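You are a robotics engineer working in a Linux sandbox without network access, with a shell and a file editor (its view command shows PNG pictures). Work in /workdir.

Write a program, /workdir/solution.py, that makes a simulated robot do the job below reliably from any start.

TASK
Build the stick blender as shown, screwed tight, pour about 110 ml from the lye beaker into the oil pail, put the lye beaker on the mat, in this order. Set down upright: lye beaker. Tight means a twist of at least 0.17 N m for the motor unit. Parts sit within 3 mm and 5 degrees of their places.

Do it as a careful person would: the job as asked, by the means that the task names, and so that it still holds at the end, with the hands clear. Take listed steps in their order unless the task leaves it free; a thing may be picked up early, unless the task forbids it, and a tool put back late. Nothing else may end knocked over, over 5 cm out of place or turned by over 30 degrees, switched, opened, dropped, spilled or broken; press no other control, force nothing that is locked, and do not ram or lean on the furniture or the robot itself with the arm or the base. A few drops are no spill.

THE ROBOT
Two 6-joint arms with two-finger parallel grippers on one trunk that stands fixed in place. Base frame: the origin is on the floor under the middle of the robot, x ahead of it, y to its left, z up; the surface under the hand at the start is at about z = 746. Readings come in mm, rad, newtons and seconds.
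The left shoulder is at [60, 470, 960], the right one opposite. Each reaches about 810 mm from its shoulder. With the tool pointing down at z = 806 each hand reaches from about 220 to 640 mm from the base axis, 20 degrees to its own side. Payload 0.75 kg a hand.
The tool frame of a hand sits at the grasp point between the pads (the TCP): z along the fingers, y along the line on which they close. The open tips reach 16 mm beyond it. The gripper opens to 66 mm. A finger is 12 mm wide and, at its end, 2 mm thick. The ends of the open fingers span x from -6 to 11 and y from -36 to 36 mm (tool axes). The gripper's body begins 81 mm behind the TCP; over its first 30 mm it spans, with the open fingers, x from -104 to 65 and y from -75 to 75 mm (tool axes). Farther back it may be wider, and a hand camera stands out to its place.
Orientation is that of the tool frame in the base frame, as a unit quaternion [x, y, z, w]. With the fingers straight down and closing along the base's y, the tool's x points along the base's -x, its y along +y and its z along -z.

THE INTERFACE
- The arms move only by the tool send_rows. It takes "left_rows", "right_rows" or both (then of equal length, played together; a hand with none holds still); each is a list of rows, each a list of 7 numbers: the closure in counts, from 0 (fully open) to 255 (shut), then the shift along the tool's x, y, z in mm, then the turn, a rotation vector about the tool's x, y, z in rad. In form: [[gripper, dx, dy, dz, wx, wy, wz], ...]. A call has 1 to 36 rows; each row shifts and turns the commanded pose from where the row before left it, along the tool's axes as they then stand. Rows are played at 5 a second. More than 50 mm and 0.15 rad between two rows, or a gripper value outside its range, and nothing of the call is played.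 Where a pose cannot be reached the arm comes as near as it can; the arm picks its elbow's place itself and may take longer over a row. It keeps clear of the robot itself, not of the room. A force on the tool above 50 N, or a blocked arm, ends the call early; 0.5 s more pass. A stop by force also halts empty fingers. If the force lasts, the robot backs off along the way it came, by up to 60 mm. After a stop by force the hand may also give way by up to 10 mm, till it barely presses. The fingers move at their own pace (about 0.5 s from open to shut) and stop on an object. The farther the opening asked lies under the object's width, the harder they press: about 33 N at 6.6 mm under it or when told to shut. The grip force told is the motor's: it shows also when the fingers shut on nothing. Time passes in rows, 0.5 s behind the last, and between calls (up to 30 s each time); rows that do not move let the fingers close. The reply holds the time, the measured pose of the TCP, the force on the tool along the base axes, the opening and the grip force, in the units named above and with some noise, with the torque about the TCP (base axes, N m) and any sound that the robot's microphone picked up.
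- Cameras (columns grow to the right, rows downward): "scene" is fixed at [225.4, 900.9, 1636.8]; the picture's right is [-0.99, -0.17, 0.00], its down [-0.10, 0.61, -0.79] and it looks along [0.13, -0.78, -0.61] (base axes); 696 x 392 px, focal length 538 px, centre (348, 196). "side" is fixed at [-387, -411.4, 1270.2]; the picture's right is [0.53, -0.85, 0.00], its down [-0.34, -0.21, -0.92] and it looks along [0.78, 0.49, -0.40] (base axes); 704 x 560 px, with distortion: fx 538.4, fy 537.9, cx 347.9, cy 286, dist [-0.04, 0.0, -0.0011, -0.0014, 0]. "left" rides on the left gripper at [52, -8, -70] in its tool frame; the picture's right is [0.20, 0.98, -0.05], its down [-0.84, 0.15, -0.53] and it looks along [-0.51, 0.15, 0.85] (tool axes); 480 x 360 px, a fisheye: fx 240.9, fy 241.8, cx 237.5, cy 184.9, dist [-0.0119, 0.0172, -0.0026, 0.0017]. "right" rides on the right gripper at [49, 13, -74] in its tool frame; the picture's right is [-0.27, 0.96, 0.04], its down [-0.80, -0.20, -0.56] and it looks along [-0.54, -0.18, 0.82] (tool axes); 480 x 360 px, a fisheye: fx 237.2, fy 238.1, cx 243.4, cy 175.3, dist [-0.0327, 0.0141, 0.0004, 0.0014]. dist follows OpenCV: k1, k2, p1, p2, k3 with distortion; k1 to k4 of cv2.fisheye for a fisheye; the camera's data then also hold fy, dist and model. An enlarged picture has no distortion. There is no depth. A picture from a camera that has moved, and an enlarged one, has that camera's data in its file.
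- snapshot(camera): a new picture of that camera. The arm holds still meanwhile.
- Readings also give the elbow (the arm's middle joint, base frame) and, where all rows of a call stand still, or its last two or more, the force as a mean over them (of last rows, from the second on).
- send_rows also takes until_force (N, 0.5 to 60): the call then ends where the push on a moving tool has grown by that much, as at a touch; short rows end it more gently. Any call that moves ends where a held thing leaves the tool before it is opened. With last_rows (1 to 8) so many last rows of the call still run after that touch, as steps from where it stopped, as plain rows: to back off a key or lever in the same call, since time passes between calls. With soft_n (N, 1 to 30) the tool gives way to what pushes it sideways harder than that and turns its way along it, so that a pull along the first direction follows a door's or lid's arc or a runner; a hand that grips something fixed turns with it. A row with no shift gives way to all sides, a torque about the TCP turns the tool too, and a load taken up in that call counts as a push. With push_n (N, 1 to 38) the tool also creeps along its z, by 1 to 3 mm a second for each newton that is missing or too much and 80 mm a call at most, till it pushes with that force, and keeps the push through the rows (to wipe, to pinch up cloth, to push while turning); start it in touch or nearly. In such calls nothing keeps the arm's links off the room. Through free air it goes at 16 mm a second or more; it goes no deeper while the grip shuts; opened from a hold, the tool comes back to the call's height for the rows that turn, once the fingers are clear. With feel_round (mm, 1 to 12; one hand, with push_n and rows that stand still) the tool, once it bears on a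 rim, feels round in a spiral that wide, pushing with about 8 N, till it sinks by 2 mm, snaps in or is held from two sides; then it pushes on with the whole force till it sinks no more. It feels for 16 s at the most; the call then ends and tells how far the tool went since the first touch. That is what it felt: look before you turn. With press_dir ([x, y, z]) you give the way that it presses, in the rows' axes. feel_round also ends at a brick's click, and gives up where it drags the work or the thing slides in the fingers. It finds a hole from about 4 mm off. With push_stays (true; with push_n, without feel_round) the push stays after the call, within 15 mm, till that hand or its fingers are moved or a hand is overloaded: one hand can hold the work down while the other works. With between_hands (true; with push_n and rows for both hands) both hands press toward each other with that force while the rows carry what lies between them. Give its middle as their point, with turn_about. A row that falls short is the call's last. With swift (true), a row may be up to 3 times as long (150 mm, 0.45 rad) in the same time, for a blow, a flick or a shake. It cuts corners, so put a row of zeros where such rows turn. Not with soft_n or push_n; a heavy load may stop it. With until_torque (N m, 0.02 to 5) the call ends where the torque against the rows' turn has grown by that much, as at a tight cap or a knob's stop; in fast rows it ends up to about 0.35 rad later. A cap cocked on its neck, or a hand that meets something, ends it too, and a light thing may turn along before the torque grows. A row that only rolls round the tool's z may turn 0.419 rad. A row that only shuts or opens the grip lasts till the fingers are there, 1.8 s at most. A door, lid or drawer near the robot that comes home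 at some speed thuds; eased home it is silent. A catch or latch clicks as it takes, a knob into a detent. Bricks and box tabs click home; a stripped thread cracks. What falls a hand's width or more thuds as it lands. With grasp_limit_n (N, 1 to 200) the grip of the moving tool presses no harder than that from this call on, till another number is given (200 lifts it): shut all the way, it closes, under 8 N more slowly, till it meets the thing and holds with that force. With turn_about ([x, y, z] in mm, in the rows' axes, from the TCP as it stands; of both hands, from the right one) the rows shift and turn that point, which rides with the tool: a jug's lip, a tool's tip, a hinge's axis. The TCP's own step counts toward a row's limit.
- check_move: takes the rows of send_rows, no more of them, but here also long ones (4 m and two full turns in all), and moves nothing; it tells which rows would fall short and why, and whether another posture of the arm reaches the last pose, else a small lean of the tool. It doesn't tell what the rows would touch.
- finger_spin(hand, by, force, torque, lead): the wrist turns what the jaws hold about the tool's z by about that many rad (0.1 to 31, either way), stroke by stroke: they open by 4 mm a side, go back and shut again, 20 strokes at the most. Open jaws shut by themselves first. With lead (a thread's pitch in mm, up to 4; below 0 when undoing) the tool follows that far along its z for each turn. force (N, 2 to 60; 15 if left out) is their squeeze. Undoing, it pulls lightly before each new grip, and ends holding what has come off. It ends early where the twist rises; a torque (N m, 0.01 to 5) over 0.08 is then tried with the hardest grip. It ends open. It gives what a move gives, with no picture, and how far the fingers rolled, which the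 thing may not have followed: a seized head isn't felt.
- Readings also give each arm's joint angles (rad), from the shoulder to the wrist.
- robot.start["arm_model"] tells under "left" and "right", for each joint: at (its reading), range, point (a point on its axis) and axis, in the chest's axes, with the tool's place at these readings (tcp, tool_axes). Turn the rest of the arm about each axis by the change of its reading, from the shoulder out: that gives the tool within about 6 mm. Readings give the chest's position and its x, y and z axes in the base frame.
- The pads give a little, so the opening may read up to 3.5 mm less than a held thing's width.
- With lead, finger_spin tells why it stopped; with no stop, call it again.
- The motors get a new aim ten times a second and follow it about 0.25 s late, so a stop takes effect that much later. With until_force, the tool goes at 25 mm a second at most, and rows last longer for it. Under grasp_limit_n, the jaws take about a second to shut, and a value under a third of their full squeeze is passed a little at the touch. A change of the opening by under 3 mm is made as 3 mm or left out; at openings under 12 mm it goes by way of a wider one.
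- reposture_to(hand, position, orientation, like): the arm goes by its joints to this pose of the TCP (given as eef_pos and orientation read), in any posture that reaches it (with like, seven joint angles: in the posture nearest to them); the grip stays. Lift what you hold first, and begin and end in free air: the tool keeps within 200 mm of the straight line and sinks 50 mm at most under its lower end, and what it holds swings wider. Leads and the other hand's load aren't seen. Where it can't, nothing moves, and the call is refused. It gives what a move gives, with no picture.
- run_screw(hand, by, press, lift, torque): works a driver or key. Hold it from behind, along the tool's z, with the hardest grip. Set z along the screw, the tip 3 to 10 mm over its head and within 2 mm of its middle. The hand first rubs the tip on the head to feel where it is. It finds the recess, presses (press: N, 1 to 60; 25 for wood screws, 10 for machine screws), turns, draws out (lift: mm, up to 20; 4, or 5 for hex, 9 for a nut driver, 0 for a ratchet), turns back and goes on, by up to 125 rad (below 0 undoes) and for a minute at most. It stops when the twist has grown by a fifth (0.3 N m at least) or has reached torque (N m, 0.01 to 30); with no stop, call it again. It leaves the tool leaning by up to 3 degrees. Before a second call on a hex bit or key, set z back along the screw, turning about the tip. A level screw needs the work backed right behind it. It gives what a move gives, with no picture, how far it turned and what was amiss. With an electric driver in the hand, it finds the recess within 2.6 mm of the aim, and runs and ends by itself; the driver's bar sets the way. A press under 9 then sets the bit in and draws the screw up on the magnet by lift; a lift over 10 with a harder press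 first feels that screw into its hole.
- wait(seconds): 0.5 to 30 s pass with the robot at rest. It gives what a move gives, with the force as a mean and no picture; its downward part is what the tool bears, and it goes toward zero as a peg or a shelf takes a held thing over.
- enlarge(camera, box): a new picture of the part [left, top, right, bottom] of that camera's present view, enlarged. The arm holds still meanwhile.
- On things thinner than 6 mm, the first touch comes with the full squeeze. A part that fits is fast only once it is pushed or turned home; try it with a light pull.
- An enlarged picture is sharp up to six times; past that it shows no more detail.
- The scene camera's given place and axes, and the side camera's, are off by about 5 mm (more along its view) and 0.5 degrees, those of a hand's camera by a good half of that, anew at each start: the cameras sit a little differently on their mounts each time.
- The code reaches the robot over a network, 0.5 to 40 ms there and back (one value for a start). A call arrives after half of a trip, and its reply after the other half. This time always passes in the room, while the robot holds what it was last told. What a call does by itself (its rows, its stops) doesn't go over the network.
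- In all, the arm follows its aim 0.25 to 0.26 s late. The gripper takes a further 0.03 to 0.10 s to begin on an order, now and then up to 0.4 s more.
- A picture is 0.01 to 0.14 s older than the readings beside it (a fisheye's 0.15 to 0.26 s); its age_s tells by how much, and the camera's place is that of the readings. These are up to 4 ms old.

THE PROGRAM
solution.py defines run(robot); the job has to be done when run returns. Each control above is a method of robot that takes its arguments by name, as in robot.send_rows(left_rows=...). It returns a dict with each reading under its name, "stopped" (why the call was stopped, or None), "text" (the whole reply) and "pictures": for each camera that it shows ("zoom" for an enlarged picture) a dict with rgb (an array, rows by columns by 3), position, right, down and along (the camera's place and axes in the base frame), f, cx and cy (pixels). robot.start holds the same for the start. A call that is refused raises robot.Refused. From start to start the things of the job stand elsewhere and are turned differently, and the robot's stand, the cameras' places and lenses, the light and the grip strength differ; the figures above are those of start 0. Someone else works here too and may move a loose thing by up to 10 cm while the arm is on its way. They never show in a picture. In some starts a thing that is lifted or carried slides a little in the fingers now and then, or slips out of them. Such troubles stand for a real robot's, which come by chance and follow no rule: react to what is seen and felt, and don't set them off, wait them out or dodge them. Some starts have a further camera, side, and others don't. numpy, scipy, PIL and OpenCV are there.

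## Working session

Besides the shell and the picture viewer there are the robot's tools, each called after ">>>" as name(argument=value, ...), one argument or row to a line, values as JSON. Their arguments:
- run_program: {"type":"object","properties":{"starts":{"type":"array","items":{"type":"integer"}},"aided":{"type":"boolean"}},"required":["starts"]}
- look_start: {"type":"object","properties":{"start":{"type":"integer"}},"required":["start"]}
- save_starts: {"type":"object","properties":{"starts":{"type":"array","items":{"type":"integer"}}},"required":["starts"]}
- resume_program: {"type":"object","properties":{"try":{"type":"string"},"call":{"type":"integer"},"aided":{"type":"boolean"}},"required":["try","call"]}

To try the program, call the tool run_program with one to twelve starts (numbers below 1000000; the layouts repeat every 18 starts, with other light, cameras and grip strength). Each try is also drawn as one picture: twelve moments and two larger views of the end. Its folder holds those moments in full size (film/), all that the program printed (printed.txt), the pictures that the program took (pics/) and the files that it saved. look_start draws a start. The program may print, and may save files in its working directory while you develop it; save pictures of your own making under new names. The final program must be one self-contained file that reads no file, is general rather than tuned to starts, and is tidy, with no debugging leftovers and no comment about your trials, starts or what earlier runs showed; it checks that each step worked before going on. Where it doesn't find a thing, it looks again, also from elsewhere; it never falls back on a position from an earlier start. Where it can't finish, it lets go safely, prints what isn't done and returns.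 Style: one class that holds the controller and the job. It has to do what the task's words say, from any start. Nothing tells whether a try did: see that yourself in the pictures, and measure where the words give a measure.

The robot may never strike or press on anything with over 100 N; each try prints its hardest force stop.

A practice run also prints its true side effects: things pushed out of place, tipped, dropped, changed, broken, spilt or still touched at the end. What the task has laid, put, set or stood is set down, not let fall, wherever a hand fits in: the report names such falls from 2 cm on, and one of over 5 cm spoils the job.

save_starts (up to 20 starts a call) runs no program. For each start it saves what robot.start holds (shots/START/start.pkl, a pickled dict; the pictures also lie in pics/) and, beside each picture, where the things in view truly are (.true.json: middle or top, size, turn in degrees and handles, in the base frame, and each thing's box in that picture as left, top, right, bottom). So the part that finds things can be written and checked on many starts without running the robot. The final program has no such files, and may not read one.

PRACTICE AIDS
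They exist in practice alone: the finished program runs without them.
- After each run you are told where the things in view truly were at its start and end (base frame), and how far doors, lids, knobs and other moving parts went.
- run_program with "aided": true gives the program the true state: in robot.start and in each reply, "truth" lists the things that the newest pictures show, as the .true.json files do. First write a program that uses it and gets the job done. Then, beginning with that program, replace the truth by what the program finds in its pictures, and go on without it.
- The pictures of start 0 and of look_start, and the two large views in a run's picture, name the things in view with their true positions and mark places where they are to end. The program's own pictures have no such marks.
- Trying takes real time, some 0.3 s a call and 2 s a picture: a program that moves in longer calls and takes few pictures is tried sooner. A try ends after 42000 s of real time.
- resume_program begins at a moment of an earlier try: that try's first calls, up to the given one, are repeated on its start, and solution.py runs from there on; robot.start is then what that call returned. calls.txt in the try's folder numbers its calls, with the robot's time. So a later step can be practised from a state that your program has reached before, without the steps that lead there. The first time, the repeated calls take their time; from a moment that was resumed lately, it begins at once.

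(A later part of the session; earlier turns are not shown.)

```bash
cd /workdir/src && cat p4_see.py
```

```text
    # --------------------------------------------------------------------------------------- seeing

    def look(self, camera, target, width):
        """An enlarged picture of a place, as a list that is empty if the camera does not point there."""
        posture = self.posture()
        seen = apply(inv(self.camera_pose(camera, camera.mount, posture)), target[None])[0]
        angle = np.arctan2(norm(seen[:2]), seen[Z])
        pixel = camera.centre + camera.focal * unit(seen[:2]) * (angle if camera.fisheye else np.tan(angle))
        if angle > 0.95 or (pixel < 0).any() or (pixel > camera.size).any():
            return []
        half = np.clip(camera.focal * np.arctan(width / 2 / norm(seen)), camera.size[1] / 12, camera.size[0] / 4)
        pixel = np.clip(pixel, half + 1, camera.size - half - 1)
        if not self.at_rest:
            self.pause()
        box = [*(pixel - half).tolist(), *(pixel + half).tolist()]
        picture = self.call("enlarge", camera=camera.name, box=box)["pictures"]["zoom"]
        look = develop(picture)
        look.camera, look.mount, look.posture = camera, self.mount_of(camera.arm, picture), self.posture()
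        look.slack = np.zeros(6)
        return [look]

    def vantages(self, arm, target, distances, pitches):
        """Free postures from which a hand's camera faces a target, and the camera's places in them."""
        azimuth, pitch, roll, distance = self.random.uniform(*zip((-np.pi, np.pi), pitches, (-1.2, 1.2), distances), (4000, 4)).T
        gaze = shift(target) @ heading(azimuth, pitch, roll) @ shift(np.outer(-distance, UP))
        tools = gaze @ turn(Y, GAZE) @ shift(-place(self.cameras[arm.name].mount))
        q = self.joints(arm, tools, 1)
        easy = np.flatnonzero(strain(q) < 0.5)[:600]
        free = easy[self.room(arm, q[easy]) > TRAVEL_ROOM] if len(easy) else easy
        return q[free], place(gaze)[free]

    def glance(self, target, width, arms):
        """Pictures of a place from the fixed cameras and those of the given arms."""
        cameras = [camera for camera in self.cameras.values() if not camera.arm or any(camera.arm is arm for arm in arms)]
        return [look for camera in cameras for look in self.look(camera, target, width)]

    def watch(self, arm, points, pitches):
        """Brings a hand's camera to where it sees the points past the other arm, and from another side than that."""
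        other, target = self.other(arm), points.mean(0)
        postures, eyes = self.vantages(arm, target, (190, 480), pitches)
        if len(postures):
            posture = {other.name: Record(q=[other.q, *other.sweep][-1], gap=other.gap)}
            aside = abs(np.cross(unit((eyes - target) * [1, 1, 0]), unit(self.tool(other)[:3, Z] * [1, 1, 0]))[:, Z])
            merits = aside - norm(eyes - target, axis=1) / 400 - strain(postures) - 0.15 * norm(postures - arm.q, axis=1)
            shortlist = np.argsort(-merits)[:80]
            best = max(shortlist, key=lambda i: merits[i] - 3 * self.hidden(points, eyes[i], posture).mean())
            self.travel(arm, postures[best])

    def tour(self, arms):
        """Pictures of the whole work area from all cameras, the hands' from postures that differ widely."""
        looks = []
        for arm in arms:
            self.park(arm)
        for camera in self.cameras.values():
            if not camera.arm:
                looks += [look for spot in SURVEY_SPOTS for look in self.look(camera, spot, 330)]
        for arm in arms:
            postures, _ = self.vantages(arm, np.array([430, 40 + SHOULDERS[arm.name][Y] / 8, 0]), (380, 560), (0.65, 1.4))
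            stations = [postures[0]]
            while len(stations) < 6:
                apart = norm((postures[:, None] - stations) / postures.std(0), axis=-1)
                stations.append(postures[apart.min(1).argmax()])
            while stations:
                self.travel(arm, stations.pop(norm((stations - arm.q) * JOINT_LEVERS, axis=1).argmin()))
                looks += [look for spot in SURVEY_SPOTS for look in self.look(self.cameras[arm.name], spot, 380)]
            self.park(arm)
        return looks

    def hidden(self, points, eye, posture, besides=None):
        """Which of the points the robot or a thing hides from the eye."""
        hidden = np.zeros(len(points), bool)
        for hand, arm in posture.items():
            hidden |= behind_balls(points, eye, self.balls(self.arms[hand], arm.q, arm.gap), BODY.radius)
        rise = (PLATFORM[1, Z] - self.table.value - points[:, Z]) / (eye[Z] - points[:, Z])
        hidden |= (rise > 0) & (rise < 1) & (points[:, X] + rise * (eye[X] - points[:, X]) < PLATFORM[1, X])
        for thing in self.things.values():
            if thing is besides or thing.name == "beaker":
                continue
            inside = apply(inv(self.shape_frame(thing)), np.vstack([points, eye]))
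            middle, rays = UP * thing.form.height / 2 - inside[-1], unit(inside[:-1] - inside[-1])
            near = np.flatnonzero(middle @ middle - (rays @ middle) ** 2 < (thing.form.radius + 3) ** 2 + thing.form.height ** 2 / 4)
            if len(near):
                hidden[near] |= hides(thing.form, inside[near], inside[-1], swell=2)
        return hidden

    def sight(self, look, thing):
        """The edge points of a thing that a picture should show, or None."""
        camera, frame = self.look_pose(look), self.shape_frame(thing)
        seen = inv(camera) @ frame
        extent = max(thing.form.radius, thing.form.height / 2)
        middle = apply(seen, UP[None] * thing.form.height / 2)[0]
        if middle[Z] < 5 or (abs(project(look, middle) - look.size / 2) > look.size / 2 + 1.5 * extent * look.focal / middle[Z]).any():
            return None
        points, directions = outline(thing.form, place(inv(seen)), np.sqrt(extent) / 2)
        shown = in_frame(look, project(look, apply(seen, points)))
        shown[shown] = ~self.hidden(apply(frame, points[shown]), place(camera), look.posture, besides=thing)
        return Record(look=look, thing=thing, points=points[shown], directions=directions[shown]) if shown.sum() > 5 else None

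    def fit(self, looks, things, reaches, shared=(), slack=SLACK):
        """Adjusts the things' poses, and the shared unknowns, till their outlines lie on the pictures' edges.

        Each round looks for edges within one of the reaches (mm). Gives each thing's share of edges found.
        """
        sights = [(i, k, sight) for i, look in enumerate(looks) for k, thing in enumerate(things)
                  for sight in [self.sight(look, thing)] if sight]
        slots = [(numbers, i) for numbers in [*shared, *(thing.nudge for thing in things)] for i in np.flatnonzero(numbers.spread)]
        spread = np.array([numbers.spread[i] for numbers, i in slots])
        count = len(slots)

        def state():
            cameras = inv(np.array([self.look_pose(look) for look in looks]))
            return cameras[:, None] @ np.array([self.shape_frame(thing) for thing in things])

        seen, rates, found = state(), [], np.zeros((len(things), 2))
        for (numbers, i), change in zip(slots, spread * 1e-4):
            numbers.value[i] += change
            motion = (state() @ inv(seen) - IDENTITY) / change
            rates.append(motion[..., [X, Y, Z, Z, X, Y], [3, 3, 3, Y, Z, X]])  # as a shift and a turn
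            numbers.value[i] -= change
        rates = np.stack(rates, -1)
        for reach in reaches:
            slacks = np.array([look.slack for look in looks])
            trust = 1 / (1 + ((slacks / slack) ** 2).sum(1, keepdims=True) / 20)
            prior = np.append(spread ** -2, trust / slack ** 2)
            normal = np.diag(prior)
            pull = -prior * np.append([numbers.value[i] - numbers.expected[i] for numbers, i in slots], slacks)
            found[:] = 0
            for i, k, sight in sights:
                jacobian, offsets, weights, agreement = edge_equations(sight, seen[i, k], reach)
                chain = np.hstack([rates[i, k], np.eye(6)])
                columns = np.append(np.arange(count), count + 6 * i + np.arange(6))
                normal[np.ix_(columns, columns)] += chain.T @ (jacobian.T * weights @ jacobian) @ chain
                pull[columns] += (weights * offsets) @ jacobian @ chain
                found[k] += agreement.sum(), len(agreement)
            change = np.linalg.solve(normal, pull)
            for (numbers, i), amount in zip(slots, change):
                numbers.value[i] += amount
            for look, amount in zip(looks, change[count:].reshape(-1, 6)):
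                look.slack = look.slack + amount
            seen = state()
        return found[:, 0] / (found[:, 1] + 10)

    def open_cells(self, look, thing):
        """A coarse map of the parts of a picture where neither the robot nor a known thing would hide a thing."""
        camera = self.look_pose(look)
        rows, columns = (np.arange(CELL / 2, extent + CELL, CELL) for extent in look.size[::-1])
        pixels = np.column_stack(grid(rows, columns)[::-1])
        rays = unit(np.column_stack([(pixels - look.centre) / look.focal, np.ones(len(pixels))])) @ camera[:3, :3].T
        if thing.holder or thing.seated:
            depths = norm(self.middle(thing) - place(camera))
        else:
            depths = camera[Z, 3] / np.maximum(-rays[:, Z:], 0.05)
        hidden = self.hidden(place(camera) + rays * depths, place(camera), look.posture, thing)
        return cv2.dilate(hidden.reshape(len(rows), -1).astype(np.uint8), None) == 0

    def views(self, looks, thing):
        return [(look, inv(self.look_pose(look)), self.open_cells(look, thing)) for look in looks]

    def support(self, thing, views, pose, offsets, blur, unseen=0.0):
        """How well the pictures' edges bear out a thing at a pose, for each of a list of shifts of that pose.

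        Where little of the thing would show, the result tends to the value of unseen.
        """
        frame, doubt = self.shape_frame(thing, pose), 0.2 + 0.03 * len(views)
        total, weight = np.zeros((2, len(offsets)))
        extent = max(thing.form.radius, thing.form.height / 2)
        for look, into, cells in views:
            seen = into @ frame
            middle = apply(seen, UP[None] * thing.form.height / 2)[0]
            span = (extent + abs(offsets).max()) * look.focal / max(middle[Z], 1)
            if middle[Z] < 30 or (abs(project(look, middle) - look.size / 2) > look.size / 2 + span).any():
                continue
            points, directions = outline(thing.form, place(inv(seen)), extent / 7 + 3)
            points = apply(seen, points)
            normals = edge_normals(look, points, directions @ seen[:3, :3].T)
            pixels = project(look, points + (offsets @ into[:3, :3].T)[:, None])
            framed = in_frame(look, pixels)
            cell = (pixels * framed[..., None] / CELL).astype(int)
            shown = framed & cells[cell[..., 1], cell[..., 0]]
            total += (edge_support(look, pixels, normals, blur * look.focal / middle[Z]) * shown).mean(1)
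            weight += shown.mean(1)
            doubt = doubt + 0.2 * (framed ^ shown).mean(1)
        return (total + unseen * doubt) / (weight + doubt)

    def search(self, thing, looks, stance, yaws, area, heights=(0.0,)):
        """The likeliest pose of a thing in an area, and its support.

        The stance is its pose at the origin, and yaws is the range of turns about the vertical that look different.
        """
        views = self.views(looks, thing)
        extent = max(thing.form.radius, thing.form.height / 2)
        stride = 4 + extent / 9

        def best_near(spot, yaw, tile, views):
            scores = self.support(thing, views, shift(spot) @ turn(Z, yaw) @ stance, tile, stride / 2)
            return scores.max(), spot + tile[scores.argmax()], yaw

        tile = np.column_stack(grid(*[(np.arange(12) - 5.5) * stride] * 2, heights))
        tiles = [np.mean(ends) + 12 * stride * (np.arange(count) - (count - 1) / 2)
                 for ends, count in zip(area.T, np.ceil(np.ptp(area, axis=0) / (12 * stride)))]
        some_views = [views[i] for i in self.random.permutation(len(views))[:28]]
        candidates = [best_near([x, y, 0], yaw, tile, some_views)
                      for yaw, x, y in zip(*grid(np.arange(yaws[0], yaws[1] + 1e-3, 2 * stride / extent), *tiles))]
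        for keep in (8, 4):
            stride /= 2.5
            ticks = np.arange(-4, 5) * stride
            tile = np.column_stack(grid(ticks, ticks, ticks[2:-2] * 1.5 if len(heights) > 1 else 0))
            turns = ticks[3:-3] * 1.7 / extent if yaws[1] > yaws[0] else [0]
            best = sorted(candidates, key=lambda candidate: -candidate[0])[:keep]
            candidates = [max((best_near(spot, yaw + more, tile, views) for more in turns), key=lambda candidate: candidate[0])
                          for _, spot, yaw in best]
        score, spot, yaw = max(candidates, key=lambda candidate: candidate[0])
        return shift(spot) @ turn(Z, yaw) @ stance, score

    def new_thing(self, name):
        scale = self.kit_scale if name in KIT else unknown([0.05 if name == "leaflet" else 0], 1.0)
        return Record(name=name, form=SHAPES[name], scale=scale, holder=None, seated=False, fast=False, lost=False, clarity=0.4)

    @staticmethod
    def put(thing, pose, spread, holder=None):
        """Notes where a thing is, and how freely a fit may shift and turn it along its own axes."""
        thing.pose, thing.nudge, thing.holder = pose, unknown(spread), holder

    def find(self, thing, looks, area):
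        """Searches an area of the table for a thing and, if it is there, notes its pose."""
        if thing.name == "leaflet":
            stance, yaws = LEAFLET_STANCE, (-0.5, 0.5)
        else:
            stance, yaws = IDENTITY, (0, 0 if thing.form.slab is None else np.pi / 2)
        finds = [self.search(thing, looks, stance, yaws, area)]
        if thing.name == "motor" or thing.name in PARTS and finds[0][1] < 0.7 * thing.clarity:
            finds.append(self.search(thing, looks, lying_stance(thing.form, thing.scale.value), (0, 2 * np.pi), area))
        pose, score = max(finds, key=lambda find: find[1])
        if score < 0.5 * thing.clarity:
            return False
        if thing.name == "leaflet":
            self.put(thing, pose, LEANING)
        elif pose[Z, Z] < 0.5:
            self.put(thing, self.dark_end_first(thing, looks, pose) if thing.name == "motor" else pose, LYING)
        else:
            self.put(thing, pose, STANDING if thing.form.slab is None else SQUARE)
        self.things[thing.name], thing.lost = thing, False
        return True

    def dark_end_first(self, thing, looks, pose):
        """The pose of the motor, turned end for end if the dark band of its foot shows at the other end."""
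        frame, contrast = self.shape_frame(thing, pose), 0.0
        for look in looks:
            camera = self.look_pose(look)
            facing = unit(place(inv(frame) @ camera) * [1, 1, 0]) * thing.form.radius
            points = apply(frame, facing + np.outer([7, thing.form.height - 7], UP))
            pixels = project(look, apply(inv(camera), points))
            if in_frame(look, pixels).all() and not self.hidden(points, place(camera), look.posture, thing).any():
                contrast += np.diff(colours_at(look, pixels)[:, 0])[0]
        return pose if contrast >= 0 else pose @ shift(UP * thing.form.height * thing.scale.value) @ turn(X, np.pi)

    def presence(self, thing, looks, unseen=0.0):
        """The support for a thing where it is thought to be, give or take a little."""
        offsets = np.column_stack(grid(*[np.arange(-2.0, 3.0)] * 2, 0))
        return self.support(thing, self.views(looks, thing), self.pose(thing), offsets, 0.8, unseen).max()

    def calibration(self):
        """The unknowns of the robot, the table and the kit."""
        return [self.table, self.kit_scale, *(camera.error for camera in self.cameras.values()),
                *(numbers for arm in self.arms.values() for numbers in (arm.offsets, arm.base, arm.sag))]

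    def align_on_pail(self, looks):
        """Calibrates roughly: the pail is found in each picture by itself, then all are made to agree."""
        pail = self.new_thing("pail")
        finds = [self.search(pail, [look], IDENTITY, (0, 0), WORK_AREA, np.arange(-48, 49, 16)) for look in looks]
        places, scores = np.array([place(pose) for pose, _ in finds]), np.array([score for _, score in finds])
        centre = np.median(places[np.argsort(-scores)[:15]], axis=0) * [1, 1, 0]
        self.put(pail, shift(centre), STANDING)
        chosen = np.flatnonzero((scores > 0.33) & (norm(places - centre, axis=1) < 110))
        for i in chosen:
            looks[i].slack[:3] = (places[i] - centre) @ self.look_pose(looks[i])[:3, :3]
        for looseness in (30, 6, 2):
            self.fit([looks[i] for i in chosen], [pail], [4, 3, 3, 2], self.calibration(), SLACK * looseness)
        for look in looks:
            look.slack = np.zeros(6)
        self.things["pail"] = pail
        return self.fit(looks, [pail], [5, 4, 3, 2, 2], self.calibration(), SLACK * 2)[0]

    def size_kit(self, looks):
        """Finds the kit's scale from the jig."""
        jig, area, scales, scores = self.new_thing("jig"), WORK_AREA, np.arange(0.88, 1.13, 0.02), []
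        finds = []
        for self.kit_scale.value[0] in scales[3:-1:3]:
            finds.append(self.search(jig, looks, IDENTITY, (0, np.pi / 2), area))
        pose, views = max(finds, key=lambda find: find[1])[0], self.views(looks, jig)
        for self.kit_scale.value[0] in scales:
            scores.append(self.support(jig, views, pose, np.column_stack(grid(*[np.arange(-5.0, 6.0)] * 2, 0)), 0.8).max())
        self.kit_scale.value[0] = scales[np.argmax(scores)]

    def survey(self):
        """Finds all the things and calibrates the arms and cameras on them."""
        looks = self.tour(self.arms.values())
        self.things = {}
        for numbers in self.calibration():
            numbers.value[:] = numbers.expected
        self.align_on_pail(looks)
        self.size_kit(looks)
        for thing in map(self.new_thing, list(SHAPES)[1:]):
            if not self.find(thing, looks, LEAFLET_AREA if thing.name == "leaflet" else WORK_AREA):
                raise RuntimeError(f"the {thing.name} is not found")
            if thing.name == "leaflet":
                self.fit(looks, [thing], [8, 6, 4, 3, 2], [thing.scale])
            elif thing.name in ("jig", "shaft", "motor"):
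                self.calibrate(looks, [4, 3, 3, 2, 1.5])
        self.calibrate(looks, [2, 1.5, 1, 1, 0.7, 0.7])
        for thing in self.things.values():
            thing.clarity = self.presence(thing, looks)
        self.fill = volume("beaker", BEAKER_FLOOR, self.level_in(self.things["beaker"], looks, np.arange(52, 90, 0.1)) - MENISCUS)
        self.put(self.things["jig"], self.pose(self.things["jig"]), FIXED)
        self.things["jig"].seated = self.things["leaflet"].seated = True
        self.floor = 0.0

    def calibrate(self, looks, reaches):
        self.fit(looks, [thing for thing in self.things.values() if thing.name != "leaflet"], reaches, self.calibration())

    def find_again(self, arm, thing):
        """Looks for a thing that has gone from its place: first round that place, then all over the table."""
        spot, looks = self.middle(thing) * [1, 1, 0], []
        del self.things[thing.name]
        floor, self.floor = self.floor, thing.form.height * thing.scale.value[0]
        try:
            postures, eyes = self.vantages(arm, spot, (330, 520), (0.7, 1.4))
            visited = [spot + UP * 400]
            for _ in range(min(4, len(postures))):
                best = (norm(eyes[:, None] - visited, axis=-1).min(1) - 60 * norm(postures - arm.q, axis=1)).argmax()
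                visited.append(eyes[best])
                self.travel(arm, postures[best])
                looks += self.glance(spot + UP * 40, 380, [arm])
                if len(visited) > 2 and self.find(thing, looks, spot[:2] + [[-130], [130]]):
                    break
            else:
                looks = self.tour([free for free in self.arms.values() if not free.held])
                if not self.find(thing, looks, WORK_AREA):
                    raise RuntimeError(f"the {thing.name} is nowhere to be seen")
        finally:
            self.things[thing.name], self.floor = thing, floor
        self.fit(looks, [thing], [2, 1.5, 1, 1])

    def still_in_place(self, arm, thing, width):
        """Checks with a free hand that a thing and its loose neighbours have not been moved; finds those that have."""
        looks = self.glance(self.middle(thing), width, [other for other in self.arms.values() if other is arm or other.held])
        near = [other for other in self.things.values()
                if not other.seated and not other.holder and norm(self.middle(other) - self.middle(thing)) < 250]
        gone = [other for other in near if self.presence(other, looks, float(other is not thing)) < 0.45 * other.clarity]
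        for other in gone:
            self.find_again(arm, other)
        if not gone:
            self.fit(looks, [thing], [2, 1.5, 1, 0.7])
        return not gone

    def find_in_hand(self, thing, looks):
        """Notes how a held thing has slid or swung between the pads, and gives its support."""
        tool, views, pose = self.tool(thing.holder), self.views(looks, thing), self.pose(thing)
        pads = tool @ shift(PAD)

        def best_near(swing, slide, tile, blur):
            swung = pads @ turn(Y, swing) @ inv(pads) @ pose
            scores = self.support(thing, views, swung, (slide + tile) @ swung[:3, :3].T, blur)
            scores -= 0.002 * norm(slide + tile, axis=1) + 0.15 * abs(swing)
            return scores.max(), swing, slide + tile[scores.argmax()]

        coarse = np.column_stack(grid(np.arange(-10, 11, 2), 0, np.arange(-24, 25, 2)))
        candidates = [best_near(swing, 0, coarse, 1.3) for swing in np.arange(-10, 11) * 0.035]
        candidates = sorted(candidates, key=lambda candidate: -candidate[0])[:3] + [(0, 0, 0)]
        fine = np.column_stack(grid(np.arange(-3, 4), np.arange(-2, 3), np.arange(-3, 4))) * 0.8
        score, swing, slide = max((best_near(swing + more, slide, fine, 0.6) for _, swing, slide in candidates
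                                   for more in np.arange(-2, 3) * 0.012), key=lambda candidate: candidate[0])
        self.put(thing, inv(tool) @ pads @ turn(Y, swing) @ inv(pads) @ pose @ shift(slide), HELD, thing.holder)
        return score

    def measure_held(self, thing, below):
        """Looks at a held thing and at the things below it from all sides, and fits them."""
        size = thing.form.height * thing.scale.value[0]
        looks = self.glance(self.middle(thing) - UP * 30, size + 100, self.arms.values())
        if not self.grips(thing.holder, thing):
            raise RuntimeError(f"the {thing.name} has left the hand")
        self.find_in_hand(thing, looks)
        self.fit(looks, [thing] + [self.things[name] for name in below], [2, 1.5, 1, 0.7, 0.5, 0.5])

    def level_in(self, vessel, looks, levels):
        """At which of the levels the edge of the liquid shows on a vessel's wall."""
        heights, angles = grid(levels, SPINS)
        points = bore(vessel.name, heights)[:, None] * spoke(angles) + np.outer(heights, UP)
        total, weight = np.zeros((2, len(levels)))
        for look in [look for look in looks if self.sight(look, vessel)]:
            camera = self.look_pose(look)
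            seen = inv(camera) @ self.pose(vessel)
            pixels = project(look, apply(seen, points))
            normals = edge_normals(look, apply(seen, points), spoke(angles + np.pi / 2) @ seen[:3, :3].T)
            shown = in_frame(look, pixels) & ~hides(vessel.form, points, place(inv(seen)))
            shown[shown] = ~self.hidden(apply(self.pose(vessel), points[shown]), place(camera), look.posture, vessel)
            total += (edge_support(look, pixels, normals, 0.5) * shown).reshape(len(levels), -1).sum(1)
            weight += shown.reshape(len(levels), -1).sum(1)
        self.profile = np.convolve(total / (weight + 10), np.hanning(19), "same") / 9
        return levels[self.profile.argmax()]
```

```bash
cd /workdir/src && head -c 29000 p5_job.py
```

```text
    # ---------------------------------------------------------------------- taking and setting down

    @staticmethod
    def grasp(thing, height, pitch, roll=0.0):
        """The tool's pose in a thing's frame when the pads hold it at a height of its axis."""
        return shift(UP * height * thing.scale.value) @ heading(0.0, pitch, roll) @ shift(-PAD)

    def present_grasp(self, thing):
        return inv(self.pose(thing)) @ self.tool(thing.holder)

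    @staticmethod
    def drawn_back(tools, distance, rise=1.0):
        """Tool poses moved back from a grasp, and upward."""
        return shift(distance * unit(rise * UP - tools[..., :3, Z])) @ tools

    @staticmethod
    def open_gap(thing):
        return min(OPENING, HANDLING[thing.name].width + 24) if thing.name != "shaft" else OPENING

    @staticmethod
    def lifted(thing, tools):
        return shift(UP * (CARRY_HEIGHT if thing.name == "beaker" else LIFT)) @ tools

    def rate_holds(self, arm, thing, grasp, poses, start=None):
        """Costs, joints and poses of holding a thing on the table, for each spin of each pose about its axis.

        The hand's path runs from above down to the thing, and from there back.
        """
        poses = (poses.reshape(-1, 1, 4, 4) @ turn(Z, SPINS)).reshape(-1, 4, 4)
        tools = poses @ grasp
        paths = [self.lifted(thing, tools)] + [self.drawn_back(tools, APPROACH * share) for share in (0, 0.5, 1)]
        costs, q = self.rate_paths(arm, np.stack(paths, 1), start, gap=self.open_gap(thing), touching=[thing.name, "mat"],
                                   cargo=None if start is None else (thing, inv(grasp)))
        return costs + 4 * abs(tools[:, Z, Y]), q, poses

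    def choose_grasp(self, thing, rate_goal, pitches=None, margins=MARGINS):
        """The arm, grasp, spin and approach posture that serve best for taking a thing and for what is to follow."""
        handling, best = HANDLING[thing.name], Record(cost=np.inf)
        ways = list(itertools.product((0, np.pi), enumerate(pitches or handling.pitches), self.arms.values()))
        for self.margin in margins:
            for roll, (rank, pitch), arm in ways:
                grasp = self.grasp(thing, handling.grip, pitch, roll)
                costs, q, _ = self.rate_holds(arm, thing, grasp, self.pose(thing))
                costs += 0.1 * rank + 0.5 * roll
                for i in costs.reshape(-1, 6).argmin(1) + np.arange(0, len(SPINS), 6):
                    cost = costs[i] + (rate_goal(arm, grasp, q[i, 0]) if costs[i] < best.cost else 0)
                    if cost < best.cost:
                        best = Record(cost=cost, arm=arm, grasp=grasp, spin=SPINS[i], posture=q[i, -1])
            if best.cost < np.inf:
                break
        return best

    @staticmethod
    def grips(arm, thing):
        return abs(arm.gap + 1.5 - HANDLING[thing.name].width * thing.scale.value[0]) < 4

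    def close_on(self, arm, thing):
        """Shuts the fingers gently on a thing; tells whether they meet it."""
        width = HANDLING[thing.name].width * thing.scale.value[0]
        for gap in (width + 8, width + 2, width - 3, 0):
            if gap < arm.gap - 3:
                self.set_gap(arm, gap, grasp_limit_n=20 if thing.name == "beaker" else 200)
        self.pause()
        return self.grips(arm, thing)

    def let_go(self, arm, gap=OPENING, rise=0.3):
        """Opens the fingers and draws the hand back."""
        arm.held, arm.load = None, 0.0
        tool = self.tool(arm)
        self.line(arm, tool, NO_FORCE)
        self.set_gap(arm, min(gap, arm.gap + 7))
        self.set_gap(arm, gap)
        self.line(arm, self.drawn_back(tool, APPROACH, rise), stride=10)

    def pick(self, thing, rate_goal, pitches=None):
        """Takes a thing from the table and lifts it. Gives the arm that holds it."""
        for _ in range(5):
            choice = self.choose_grasp(thing, rate_goal, pitches)
            if choice.cost == np.inf:
                break
            arm = choice.arm
            self.park(self.other(arm))
            self.set_gap(arm, self.open_gap(thing))
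            self.travel(arm, self.raised(arm, choice.posture))
            if not self.still_in_place(arm, thing, 330):
                continue
            self.go(arm, choice.posture)
            self.settle(arm, self.drawn_back(self.pose(thing) @ turn(Z, choice.spin) @ choice.grasp, APPROACH - 12), within=1.5)
            if not self.still_in_place(arm, thing, 230):
                continue
            pose = self.pose(thing) @ turn(Z, choice.spin)
            self.line(arm, pose @ choice.grasp, stride=8)
            self.settle(arm, pose @ choice.grasp, within=0.8)
            hold = inv(self.tool(arm)) @ pose
            if self.close_on(arm, thing):
                self.put(thing, hold, HELD, arm)
                arm.held, arm.load = thing, HANDLING[thing.name].weight
                self.line(arm, self.lifted(thing, pose @ choice.grasp), stride=8)
                return arm
            self.let_go(arm, self.open_gap(thing), rise=1)
        raise RuntimeError(f"the {thing.name} cannot be taken")

    def lower(self, arm, goal, stride=3.0):
        """Lowers the tool to a pose till it is borne up. Gives how far above that pose it has stopped."""
        height = self.tool(arm)[Z, 3] - goal[Z, 3]
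        while True:
            height -= max(stride, min(8, height / 5))
            self.line(arm, shift(UP * height) @ goal, NO_FORCE)
            above = self.tool(arm)[Z, 3] - goal[Z, 3]
            if above - height > 4.5 + max(height, 0) / 30 or height < -12:
                return above

    def free_poses(self, thing):
        """Poses in which a thing could rest at free spots of the table near it."""
        spots = np.column_stack(grid(np.arange(290, 600, 50), np.arange(-400, 520, 50), 0))
        gaps = [distance_to(other.form, apply(inv(self.shape_frame(other)), spots))
                for other in self.things.values() if other is not thing]
        merits = np.minimum(np.min(gaps, 0), 130) - norm(spots - self.middle(thing), axis=1) / 8
        poses = shift(spots[np.argsort(-merits)[:8]]) @ turn(Z, np.arange(8) * 0.75 * np.pi)
        return np.concatenate([poses, poses @ lying_stance(thing.form, thing.scale.value)]) if thing.name == "motor" else poses

    def carry_over(self, arm, thing, poses):
        """Brings a held thing above the handiest of some poses on the table, and gives that pose."""
        grasp, upright = self.present_grasp(thing), thing.name == "beaker"
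        costs, q, poses = self.rate_holds(arm, thing, grasp, poses, arm.q if upright else None)
        if costs.min() == np.inf:
            raise RuntimeError(f"the {thing.name} cannot be set down")
        if upright:
            self.line(arm, self.lifted(thing, poses[costs.argmin()] @ grasp))
        else:
            self.travel(arm, q[costs.argmin(), 0])
        return poses[costs.argmin()]

    def set_down(self, arm, thing, pose):
        goal = pose @ self.present_grasp(thing)
        self.settle(arm, shift(UP * LIFT / 2) @ goal, within=1.5)
        self.lower(arm, goal)
        self.put(thing, pose, STANDING if pose[Z, Z] > 0.5 else LYING)
        self.let_go(arm, self.open_gap(thing), rise=1)

    # ------------------------------------------------------------------------------------- building

    def stack(self):
        """The jig and the parts that are in it."""
        return [name for name in KIT if self.things[name].seated]

    def seat_of(self, part):
        """Where a part's foot goes: over what it goes onto, at its height in the jig."""
        handling = HANDLING[part.name]
        below = self.things[handling.onto]
        return self.point_of(below, below.form.height) * [1, 1, 0] + UP * self.point_of(self.things["jig"], handling.seat)

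    def note_seated(self, part):
        self.put(part, shift(self.seat_of(part)), SEATED)
        part.seated = True

    def rate_seatings(self, arm, part, grasp):
        """Costs and joints of lowering a part into its seat and drawing back, for each spin about its axis."""
        handling = HANDLING[part.name]
        tools = shift(self.seat_of(part)) @ turn(Z, SPINS) @ grasp
        above = (handling.entry - handling.seat) * part.scale.value + 2 * HOVER
        paths = [shift(UP * above * share) @ tools for share in (1, 0.5, 0)] + [self.drawn_back(tools, APPROACH, 0.3)]
        costs, q = self.rate_paths(arm, np.stack(paths, 1), gap=self.open_gap(part), touching=self.stack(), cargo=(part, inv(grasp)))
        if part.name == "motor":  # it is best set on where a long clockwise stroke begins
            costs = costs + 0.15 * (STROKE - stroke_lengths(costs, q[:, 2]))
        return costs, q

    def seating_cost(self, part, arm, grasp, _posture):
        return self.rate_seatings(arm, part, grasp)[0].min()

    def prospect(self, part, pose):
        """What it will cost to take a part from a pose and seat it, once those before it are in the jig."""
        things, self.things = self.things, {name: Record(**vars(thing)) for name, thing in self.things.items()}
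        for name in PARTS[:PARTS.index(part.name)]:
            self.note_seated(self.things[name])
        part = self.things[part.name]
        self.put(part, pose, FIXED)
        cost = self.choose_grasp(part, partial(self.seating_cost, part), margins=MARGINS[:1]).cost
        self.things = things
        return cost

    def lay_ready(self, part):
        """Moves a part to a free spot if it could not be mounted from where it is."""
        if self.prospect(part, self.pose(part)) < np.inf:
            return
        poses = np.array([pose for pose in self.free_poses(part) if self.prospect(part, pose) < 3])
        pitches = [sign * pitch for sign in (1, -1) for pitch in HANDLING[part.name].pitches]

        def placing_cost(arm, grasp, _posture):
            return self.rate_holds(arm, part, grasp, poses)[0].min()

        if len(poses) and self.choose_grasp(part, placing_cost, pitches).cost < np.inf:
            arm = self.pick(part, placing_cost, pitches)
            pose = self.carry_over(arm, part, poses)
            self.measure_held(part, [])
            self.set_down(arm, part, pose)
            self.park(arm)

    def upright_tool(self, part, foot):
        """The tool pose nearest to the present one in which a held part stands upright with its foot at a point."""
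        pose = self.pose(part)
        return shift(foot) @ turn(Z, np.arctan2(-pose[X, Y], pose[Y, Y])) @ self.present_grasp(part)

    def set_on(self, arm, part):
        """Carries a held part over its seat, lines it up by sight and lowers it as far as it goes by itself."""
        handling, scale = HANDLING[part.name], part.scale.value[0]
        costs, q = self.rate_seatings(arm, part, self.present_grasp(part))
        if costs.min() == np.inf:
            raise RuntimeError(f"the {part.name} cannot be brought to its seat")
        self.travel(arm, q[costs.argmin(), 0])
        arm.sweep = list(q[costs.argmin(), ::-1])
        seat, clear = self.seat_of(part), (handling.entry - handling.seat) * scale
        self.watch(self.other(arm), seat + np.column_stack(grid([-35, 35], [-35, 35], [0, clear, clear + 40])), (0.15, 0.7))
        arm.sweep = []
        self.measure_held(part, self.stack())
        for attempt in range(6):
            self.line(arm, self.upright_tool(part, self.seat_of(part) + UP * (clear + HOVER)), stride=8)
            self.measure_held(part, self.stack())
            goal = self.upright_tool(part, self.seat_of(part) + (attempt > 1) * 1.2 * spoke(attempt * np.pi / 2))
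            self.settle(arm, shift(UP * (clear + 5)) @ goal, place(inv(self.present_grasp(part))))
            self.heard = ""
            felt = self.lower(arm, goal)
            self.measure_held(part, self.stack())
            seen = self.point_of(part, 0) - self.seat_of(part)
            if norm(seen[:2]) < 3 and (felt + seen[Z]) / 2 < handling.rests * scale + 2:
                return
        raise RuntimeError(f"the {part.name} does not go into its seat")

    def bear_down(self, arm, tool, force):
        """Presses straight down with a force, staying on the vertical through a tool pose."""
        self.line(arm, shift(UP * (self.tool(arm)[Z, 3] - tool[Z, 3] - (force > 0))) @ tool, -UP * force)

    def click_home(self, arm, part):
        """Presses harder and harder till a click is heard; tells whether one was."""
        tool = self.tool(arm)
        for force in (10, 16, 21, 25, 29, 33, 37):
            if "snap" in self.heard or self.tool(arm)[Z, 3] < tool[Z, 3] - HANDLING[part.name].rests - 4:
                break
            self.bear_down(arm, tool, force)
        self.bear_down(arm, tool, force / 2)
        self.bear_down(arm, tool, 0)
        return "snap" in self.heard

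    def reach_stack(self, tools, gap, rise, for_strokes=False):
        """Brings the hand that does it best to one of some tool poses at the stack, and gives its arm."""
        paths = np.stack([self.drawn_back(tools, APPROACH * share, rise) for share in (1, 0.5, 0)], 1)
        best = Record(cost=np.inf)
        for arm in self.arms.values():
            self.park(arm)
        for arm in self.arms.values():
            costs, q = self.rate_paths(arm, paths, gap=gap, touching=self.stack())
            if for_strokes:
                costs = costs + 0.15 * (STROKE - stroke_lengths(costs, q[:, 2]))
            if costs.min() < best.cost:
                best = Record(cost=costs.min(), arm=arm, posture=q[costs.argmin(), 0], tool=tools[costs.argmin()])
        if best.cost == np.inf:
            raise RuntimeError("no hand reaches the stack")
        self.set_gap(best.arm, gap)
        self.travel(best.arm, best.posture)
        self.line(best.arm, best.tool, stride=8)
        self.settle(best.arm, best.tool)
        return best.arm

    def push_home(self, part):
        """Clicks a part home with the tips of the shut fingers; tells whether it clicked."""
        top = shift(self.point_of(part, part.form.height) + UP * HOVER)
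        tools = top @ heading(*grid(SPINS, (1.3, 1.05, 0.8))) @ shift(-FINGERTIP)
        arm = self.reach_stack(tools, 0, 2)
        self.heard = ""
        self.lower(arm, shift(-UP * HOVER) @ self.tool(arm))
        clicked = self.click_home(arm, part)
        self.line(arm, self.drawn_back(self.tool(arm), APPROACH, 2))
        self.set_gap(arm, OPENING)
        return clicked

    def screw_tight(self, arm, motor):
        """Turns the gripped motor clockwise, stroke by stroke; tells whether the twist rose to that of a tight thread."""
        tool, axis = self.tool(arm), shift(self.seat_of(motor))
        tools = axis @ turn(Z, SPINS) @ inv(axis) @ tool
        self.park(self.other(arm))
        costs, q = self.rate_paths(arm, np.stack([tools, self.drawn_back(tools, APPROACH, 0.3)], 1),
                                   bends=np.sign(arm.q[4:5]), gap=OPENING, touching=self.stack())
        costs[0] = 0
        steps = max(2, stroke_lengths(costs, q[:, 0])[0])
        twists, rises = [[] for _ in range(steps)], []

        def swung(first, last):
            level = shift(UP * (self.tool(arm)[Z, 3] - tool[Z, 3]))
            spins = -SPINS[1] * np.linspace(first, last, 2 * abs(last - first) + 1)[1:]
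            return self.path_through(arm, level @ axis @ turn(Z, spins) @ inv(axis) @ tool)

        for count in range(56):
            step = count % steps
            if count and not step:
                self.bear_down(arm, self.tool(arm), 0)
                self.set_gap(arm, OPENING)
                self.follow(arm, swung(steps, 0))
                self.settle(arm, tool, within=0.7)
                if not self.close_on(arm, motor):
                    raise RuntimeError("the motor is not between the fingers")
            self.follow(arm, swung(step, step + 1), -UP * SCREW_PRESS)
            rises.append(arm.twist - np.median(twists[step]) if twists[step] else 0.0)
            twists[step].append(arm.twist)
            self.trace(SPINS[1] * (count + 1), rises[-1])
            if min(rises[-3:]) > TIGHT:
                break
        self.bear_down(arm, self.tool(arm), 0)
        return min(rises[-3:]) > TIGHT

    def check_seat(self, part):
        """Looks at a part in the stack; gives how far it is above its seat."""
        looks = self.glance(self.middle(part) - UP * 20, part.form.height + 90, self.arms.values())
        offsets = np.column_stack(grid(*[np.arange(-2.0, 3.0)] * 2, np.arange(-1.0, 10.0)))
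        scores = self.support(part, self.views(looks, part), self.pose(part), offsets, 0.8, part.clarity / 2)
        if scores.max() < 0.4 * part.clarity:
            part.seated = part.fast = False
            part.lost = True
            raise RuntimeError(f"the {part.name} is not in its seat")
        part.nudge.value[:3] += offsets[(scores - 0.004 * norm(offsets, axis=1)).argmax()]
        self.fit(looks, [self.things[name] for name in self.stack()], [2, 1.5, 1, 0.7, 0.5])
        return (self.point_of(part, 0) - self.seat_of(part))[Z]

    def mount(self, name):
        """Puts a part into its seat and makes it fast."""
        part, clicks = self.things[name], name in ("coupling", "battery")
        if not part.seated:
            for later in PARTS[PARTS.index(name):]:
                self.lay_ready(self.things[later])
            arm = self.pick(part, partial(self.seating_cost, part))
            self.set_on(arm, part)
            part.fast = self.click_home(arm, part) if clicks else name != "motor"
            self.note_seated(part)
            arm.held, arm.load = None, 0.0
            if name == "motor":
                part.fast = self.screw_tight(arm, part)
            self.let_go(arm, self.open_gap(part))
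        elif not part.fast and name == "motor":
            tools = self.pose(part) @ turn(Z, SPINS) @ self.grasp(part, HANDLING[name].grip, HANDLING[name].pitches[0])
            arm = self.reach_stack(tools, OPENING, 0.3, for_strokes=True)
            part.fast = self.close_on(arm, part) and self.screw_tight(arm, part)
            self.let_go(arm)
        elif not part.fast:
            part.fast = self.push_home(part)
        height = self.check_seat(part)
        if not part.fast:
            raise RuntimeError(f"the {name} is not fast; it is {height:.1f} mm above its seat")
        for arm in self.arms.values():
            self.park(arm)

    # -------------------------------------------------------------------------------------- pouring

    def pouring_poses(self, bearing, side, extra, tilts):
        """The beaker's poses as it tilts toward the pail's middle along a bearing.

        The hand points to a side of that bearing, and the lip is an extra height above the lowest one possible.
        """
        pail, beaker = self.things["pail"], SHAPES["beaker"]
        height = np.minimum(LIP_INSET / np.tan(tilts) + RIM_GAP / np.sin(tilts) + pail.form.height,
                            beaker.height * np.cos(tilts) + CARRY_HEIGHT)
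        lips = (height + extra)[..., None] * UP + [LIP_INSET - pail_bore(pail.form.height), 0, 0]
        return (shift(place(self.pose(pail))) @ turn(Z, bearing) @ shift(lips) @ turn(Y, tilts)
                @ shift([-beaker.radius, 0, -beaker.height]) @ turn(Z, side))

    def plan_pour(self, arm, grasp, start):
        """The best way to carry the beaker from a posture to the pail, to pour, and to go on to the mat."""
        beaker = self.things["beaker"]
        ways = np.column_stack(grid(SPINS[::2], np.radians([-110, -90, -70, -50, 50, 70, 90, 110]), (0, 25)))
        tools = self.pouring_poses(*ways.T[..., None], TILTS[::11]) @ grasp
        costs, q = self.rate_paths(arm, tools, start, gap=HANDLING["beaker"].width, cargo=(beaker, inv(grasp)))
        costs += 0.5 * abs(np.cos(ways[:, 1])) + ways[:, 2] / 50
        for i in np.argsort(costs)[:6]:
            if costs[i] < np.inf:
                onward = self.rate_holds(arm, beaker, grasp, self.on_mat(), q[i, -tools.shape[1]])[0].min()
                if onward < np.inf:
                    return Record(cost=costs[i] + onward, way=ways[i], postures=list(q[i]))
        return Record(cost=np.inf)

    def on_mat(self):
        mat = self.things["mat"]
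        return shift(self.point_of(mat, mat.form.height))

    def tilt_beaker(self, arm, way, first, last, pace):
        tilts = np.linspace(first, last, int(abs(last - first) / pace) + 2)[1:]
        self.follow(arm, self.path_through(arm, self.pouring_poses(*way, tilts) @ self.present_grasp(arm.held)))

    def pour_lye(self):
        """Pours in stages. The rise in the pail tells how full the beaker was, and so how far to tilt it."""
        beaker, pail = self.things["beaker"], self.things["pail"]
        arm = self.pick(beaker, lambda *hold: self.plan_pour(*hold).cost)
        watcher, fills, tilt = self.other(arm), [], TILTS[0]
        for _ in range(3):
            plan = self.plan_pour(arm, self.present_grasp(beaker), arm.q)
            if plan.cost == np.inf:
                raise RuntimeError("the beaker cannot be brought to the pail")
            self.line(arm, self.pouring_poses(*plan.way, tilt) @ self.present_grasp(beaker))
            arm.sweep = plan.postures[-9:]
            self.watch(watcher, self.middle(pail) + 0.8 * pail.form.radius * spoke(SPINS), (0.6, 1.0))
            arm.sweep = []
            if self.still_in_place(watcher, pail, 260):
                break
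            self.park(watcher)
        else:
            raise RuntimeError("the pail does not stay in its place")
        self.measure_held(beaker, ["pail"])
        self.line(arm, self.pouring_poses(*plan.way, tilt) @ self.present_grasp(beaker))
        if self.first_level is None:
            self.first_level = self.level_in_pail()
        fill = beaker_volume(tilt)
        for share in (0.7, 0.7, 0.85, 0.95, 1.0):
            goal = max(tilt, np.interp(share * DOSE - fill, -beaker_volume(TILTS), TILTS))
            self.tilt_beaker(arm, plan.way, tilt, goal, 0.012 if fills else 0.025)
            tilt = goal
            self.pause(2.5)
            poured = pail_volume(self.first_level, self.level_in_pail())
            fills.append(poured + beaker_volume(tilt))
            fill = max(np.median(fills[-3:]), DOSE)
            self.trace_pour(arm, tilt, poured, fills[-1])
        self.tilt_beaker(arm, plan.way, tilt, TILTS[0], 0.04)
        print(f"poured {poured:.0f} ml")

    def put_beaker_on_mat(self):
        beaker, mat = self.things["beaker"], self.things["mat"]

        def placing_cost(arm, grasp, posture):
            return self.rate_holds(arm, beaker, grasp, self.on_mat(), posture)[0].min()

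        arm = beaker.holder or self.pick(beaker, placing_cost)
        watcher = self.other(arm)
        for _ in range(3):
            self.park(watcher)
            pose = self.carry_over(arm, beaker, self.on_mat())
            arm.sweep = list(self.path_through(arm, self.drawn_back(pose @ self.present_grasp(beaker), np.array([[0], [APPROACH]]))))
            self.watch(watcher, self.middle(mat) + 0.7 * mat.form.radius * spoke(SPINS), (0.5, 1.2))
            arm.sweep = []
            if self.still_in_place(watcher, mat, 260):
                break
        self.measure_held(beaker, ["mat"])
        self.set_down(arm, beaker, pose)
        self.still_in_place(arm, beaker, 260)
        if abs(place(inv(self.pose(mat)) @ self.pose(beaker))[:2]).max() > mat.form.slab[X] - beaker.form.radius:
            raise RuntimeError("the beaker is not on the mat")

    # -------------------------------------------------------------------------------- the whole job

    def tidy_up(self):
        """Sets down what the hands hold, finds what they have lost, and parks them."""
        self.pause()
        for arm in self.arms.values():
            arm.sweep, thing = [], arm.held
            if thing and self.grips(arm, thing):
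                top = max(self.point_of(self.things[name], SHAPES[name].height)[Z] for name in self.stack())
                foot = self.point_of(thing, 0) - self.point_of(self.things["jig"], 0)
                if norm(foot[:2]) < 30 and foot[Z] < top + HOVER:
                    self.line(arm, shift(UP * (top + HOVER - foot[Z])) @ self.tool(arm), stride=8)
                self.park(self.other(arm))
                self.set_down(arm, thing, self.carry_over(arm, thing, self.free_poses(thing)))
            elif thing or arm.closure == 255:
                if thing:
                    self.put(thing, self.pose(thing), STANDING)
                    thing.lost = True
                self.let_go(arm)
        for thing in list(self.things.values()):
            if thing.lost:
                self.find_again(self.arms["left" if self.middle(thing)[Y] > 0 else "right"], thing)
        for arm in self.arms.values():
            self.park(arm)

    def attempt(self, *actions):
        """Runs some actions; tells whether they went through."""
        try:
            for action in actions:
                action()
        except (RuntimeError, self.robot.Refused) as trouble:
            print(f"trouble: {trouble}")
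            return False
        return True

    def run(self, first=0):
        steps = [("find the things", self.survey), *((f"mount the {name}", partial(self.mount, name)) for name in PARTS),
                 ("pour the lye", self.pour_lye), ("put the beaker on the mat", self.put_beaker_on_mat)][first:]
        while steps and (self.attempt(steps[0][1]) or any(self.attempt(self.tidy_up, steps[0][1]) for _ in range(3))):
            steps.pop(0)
        if not any(self.attempt(self.tidy_up) for _ in range(3)):
            steps.append(("clear the hands", self.tidy_up))
        print("not done: " + ", ".join(name for name, _ in steps) if steps else "all done")


def run(robot):
    BlenderJob(robot).run()
```

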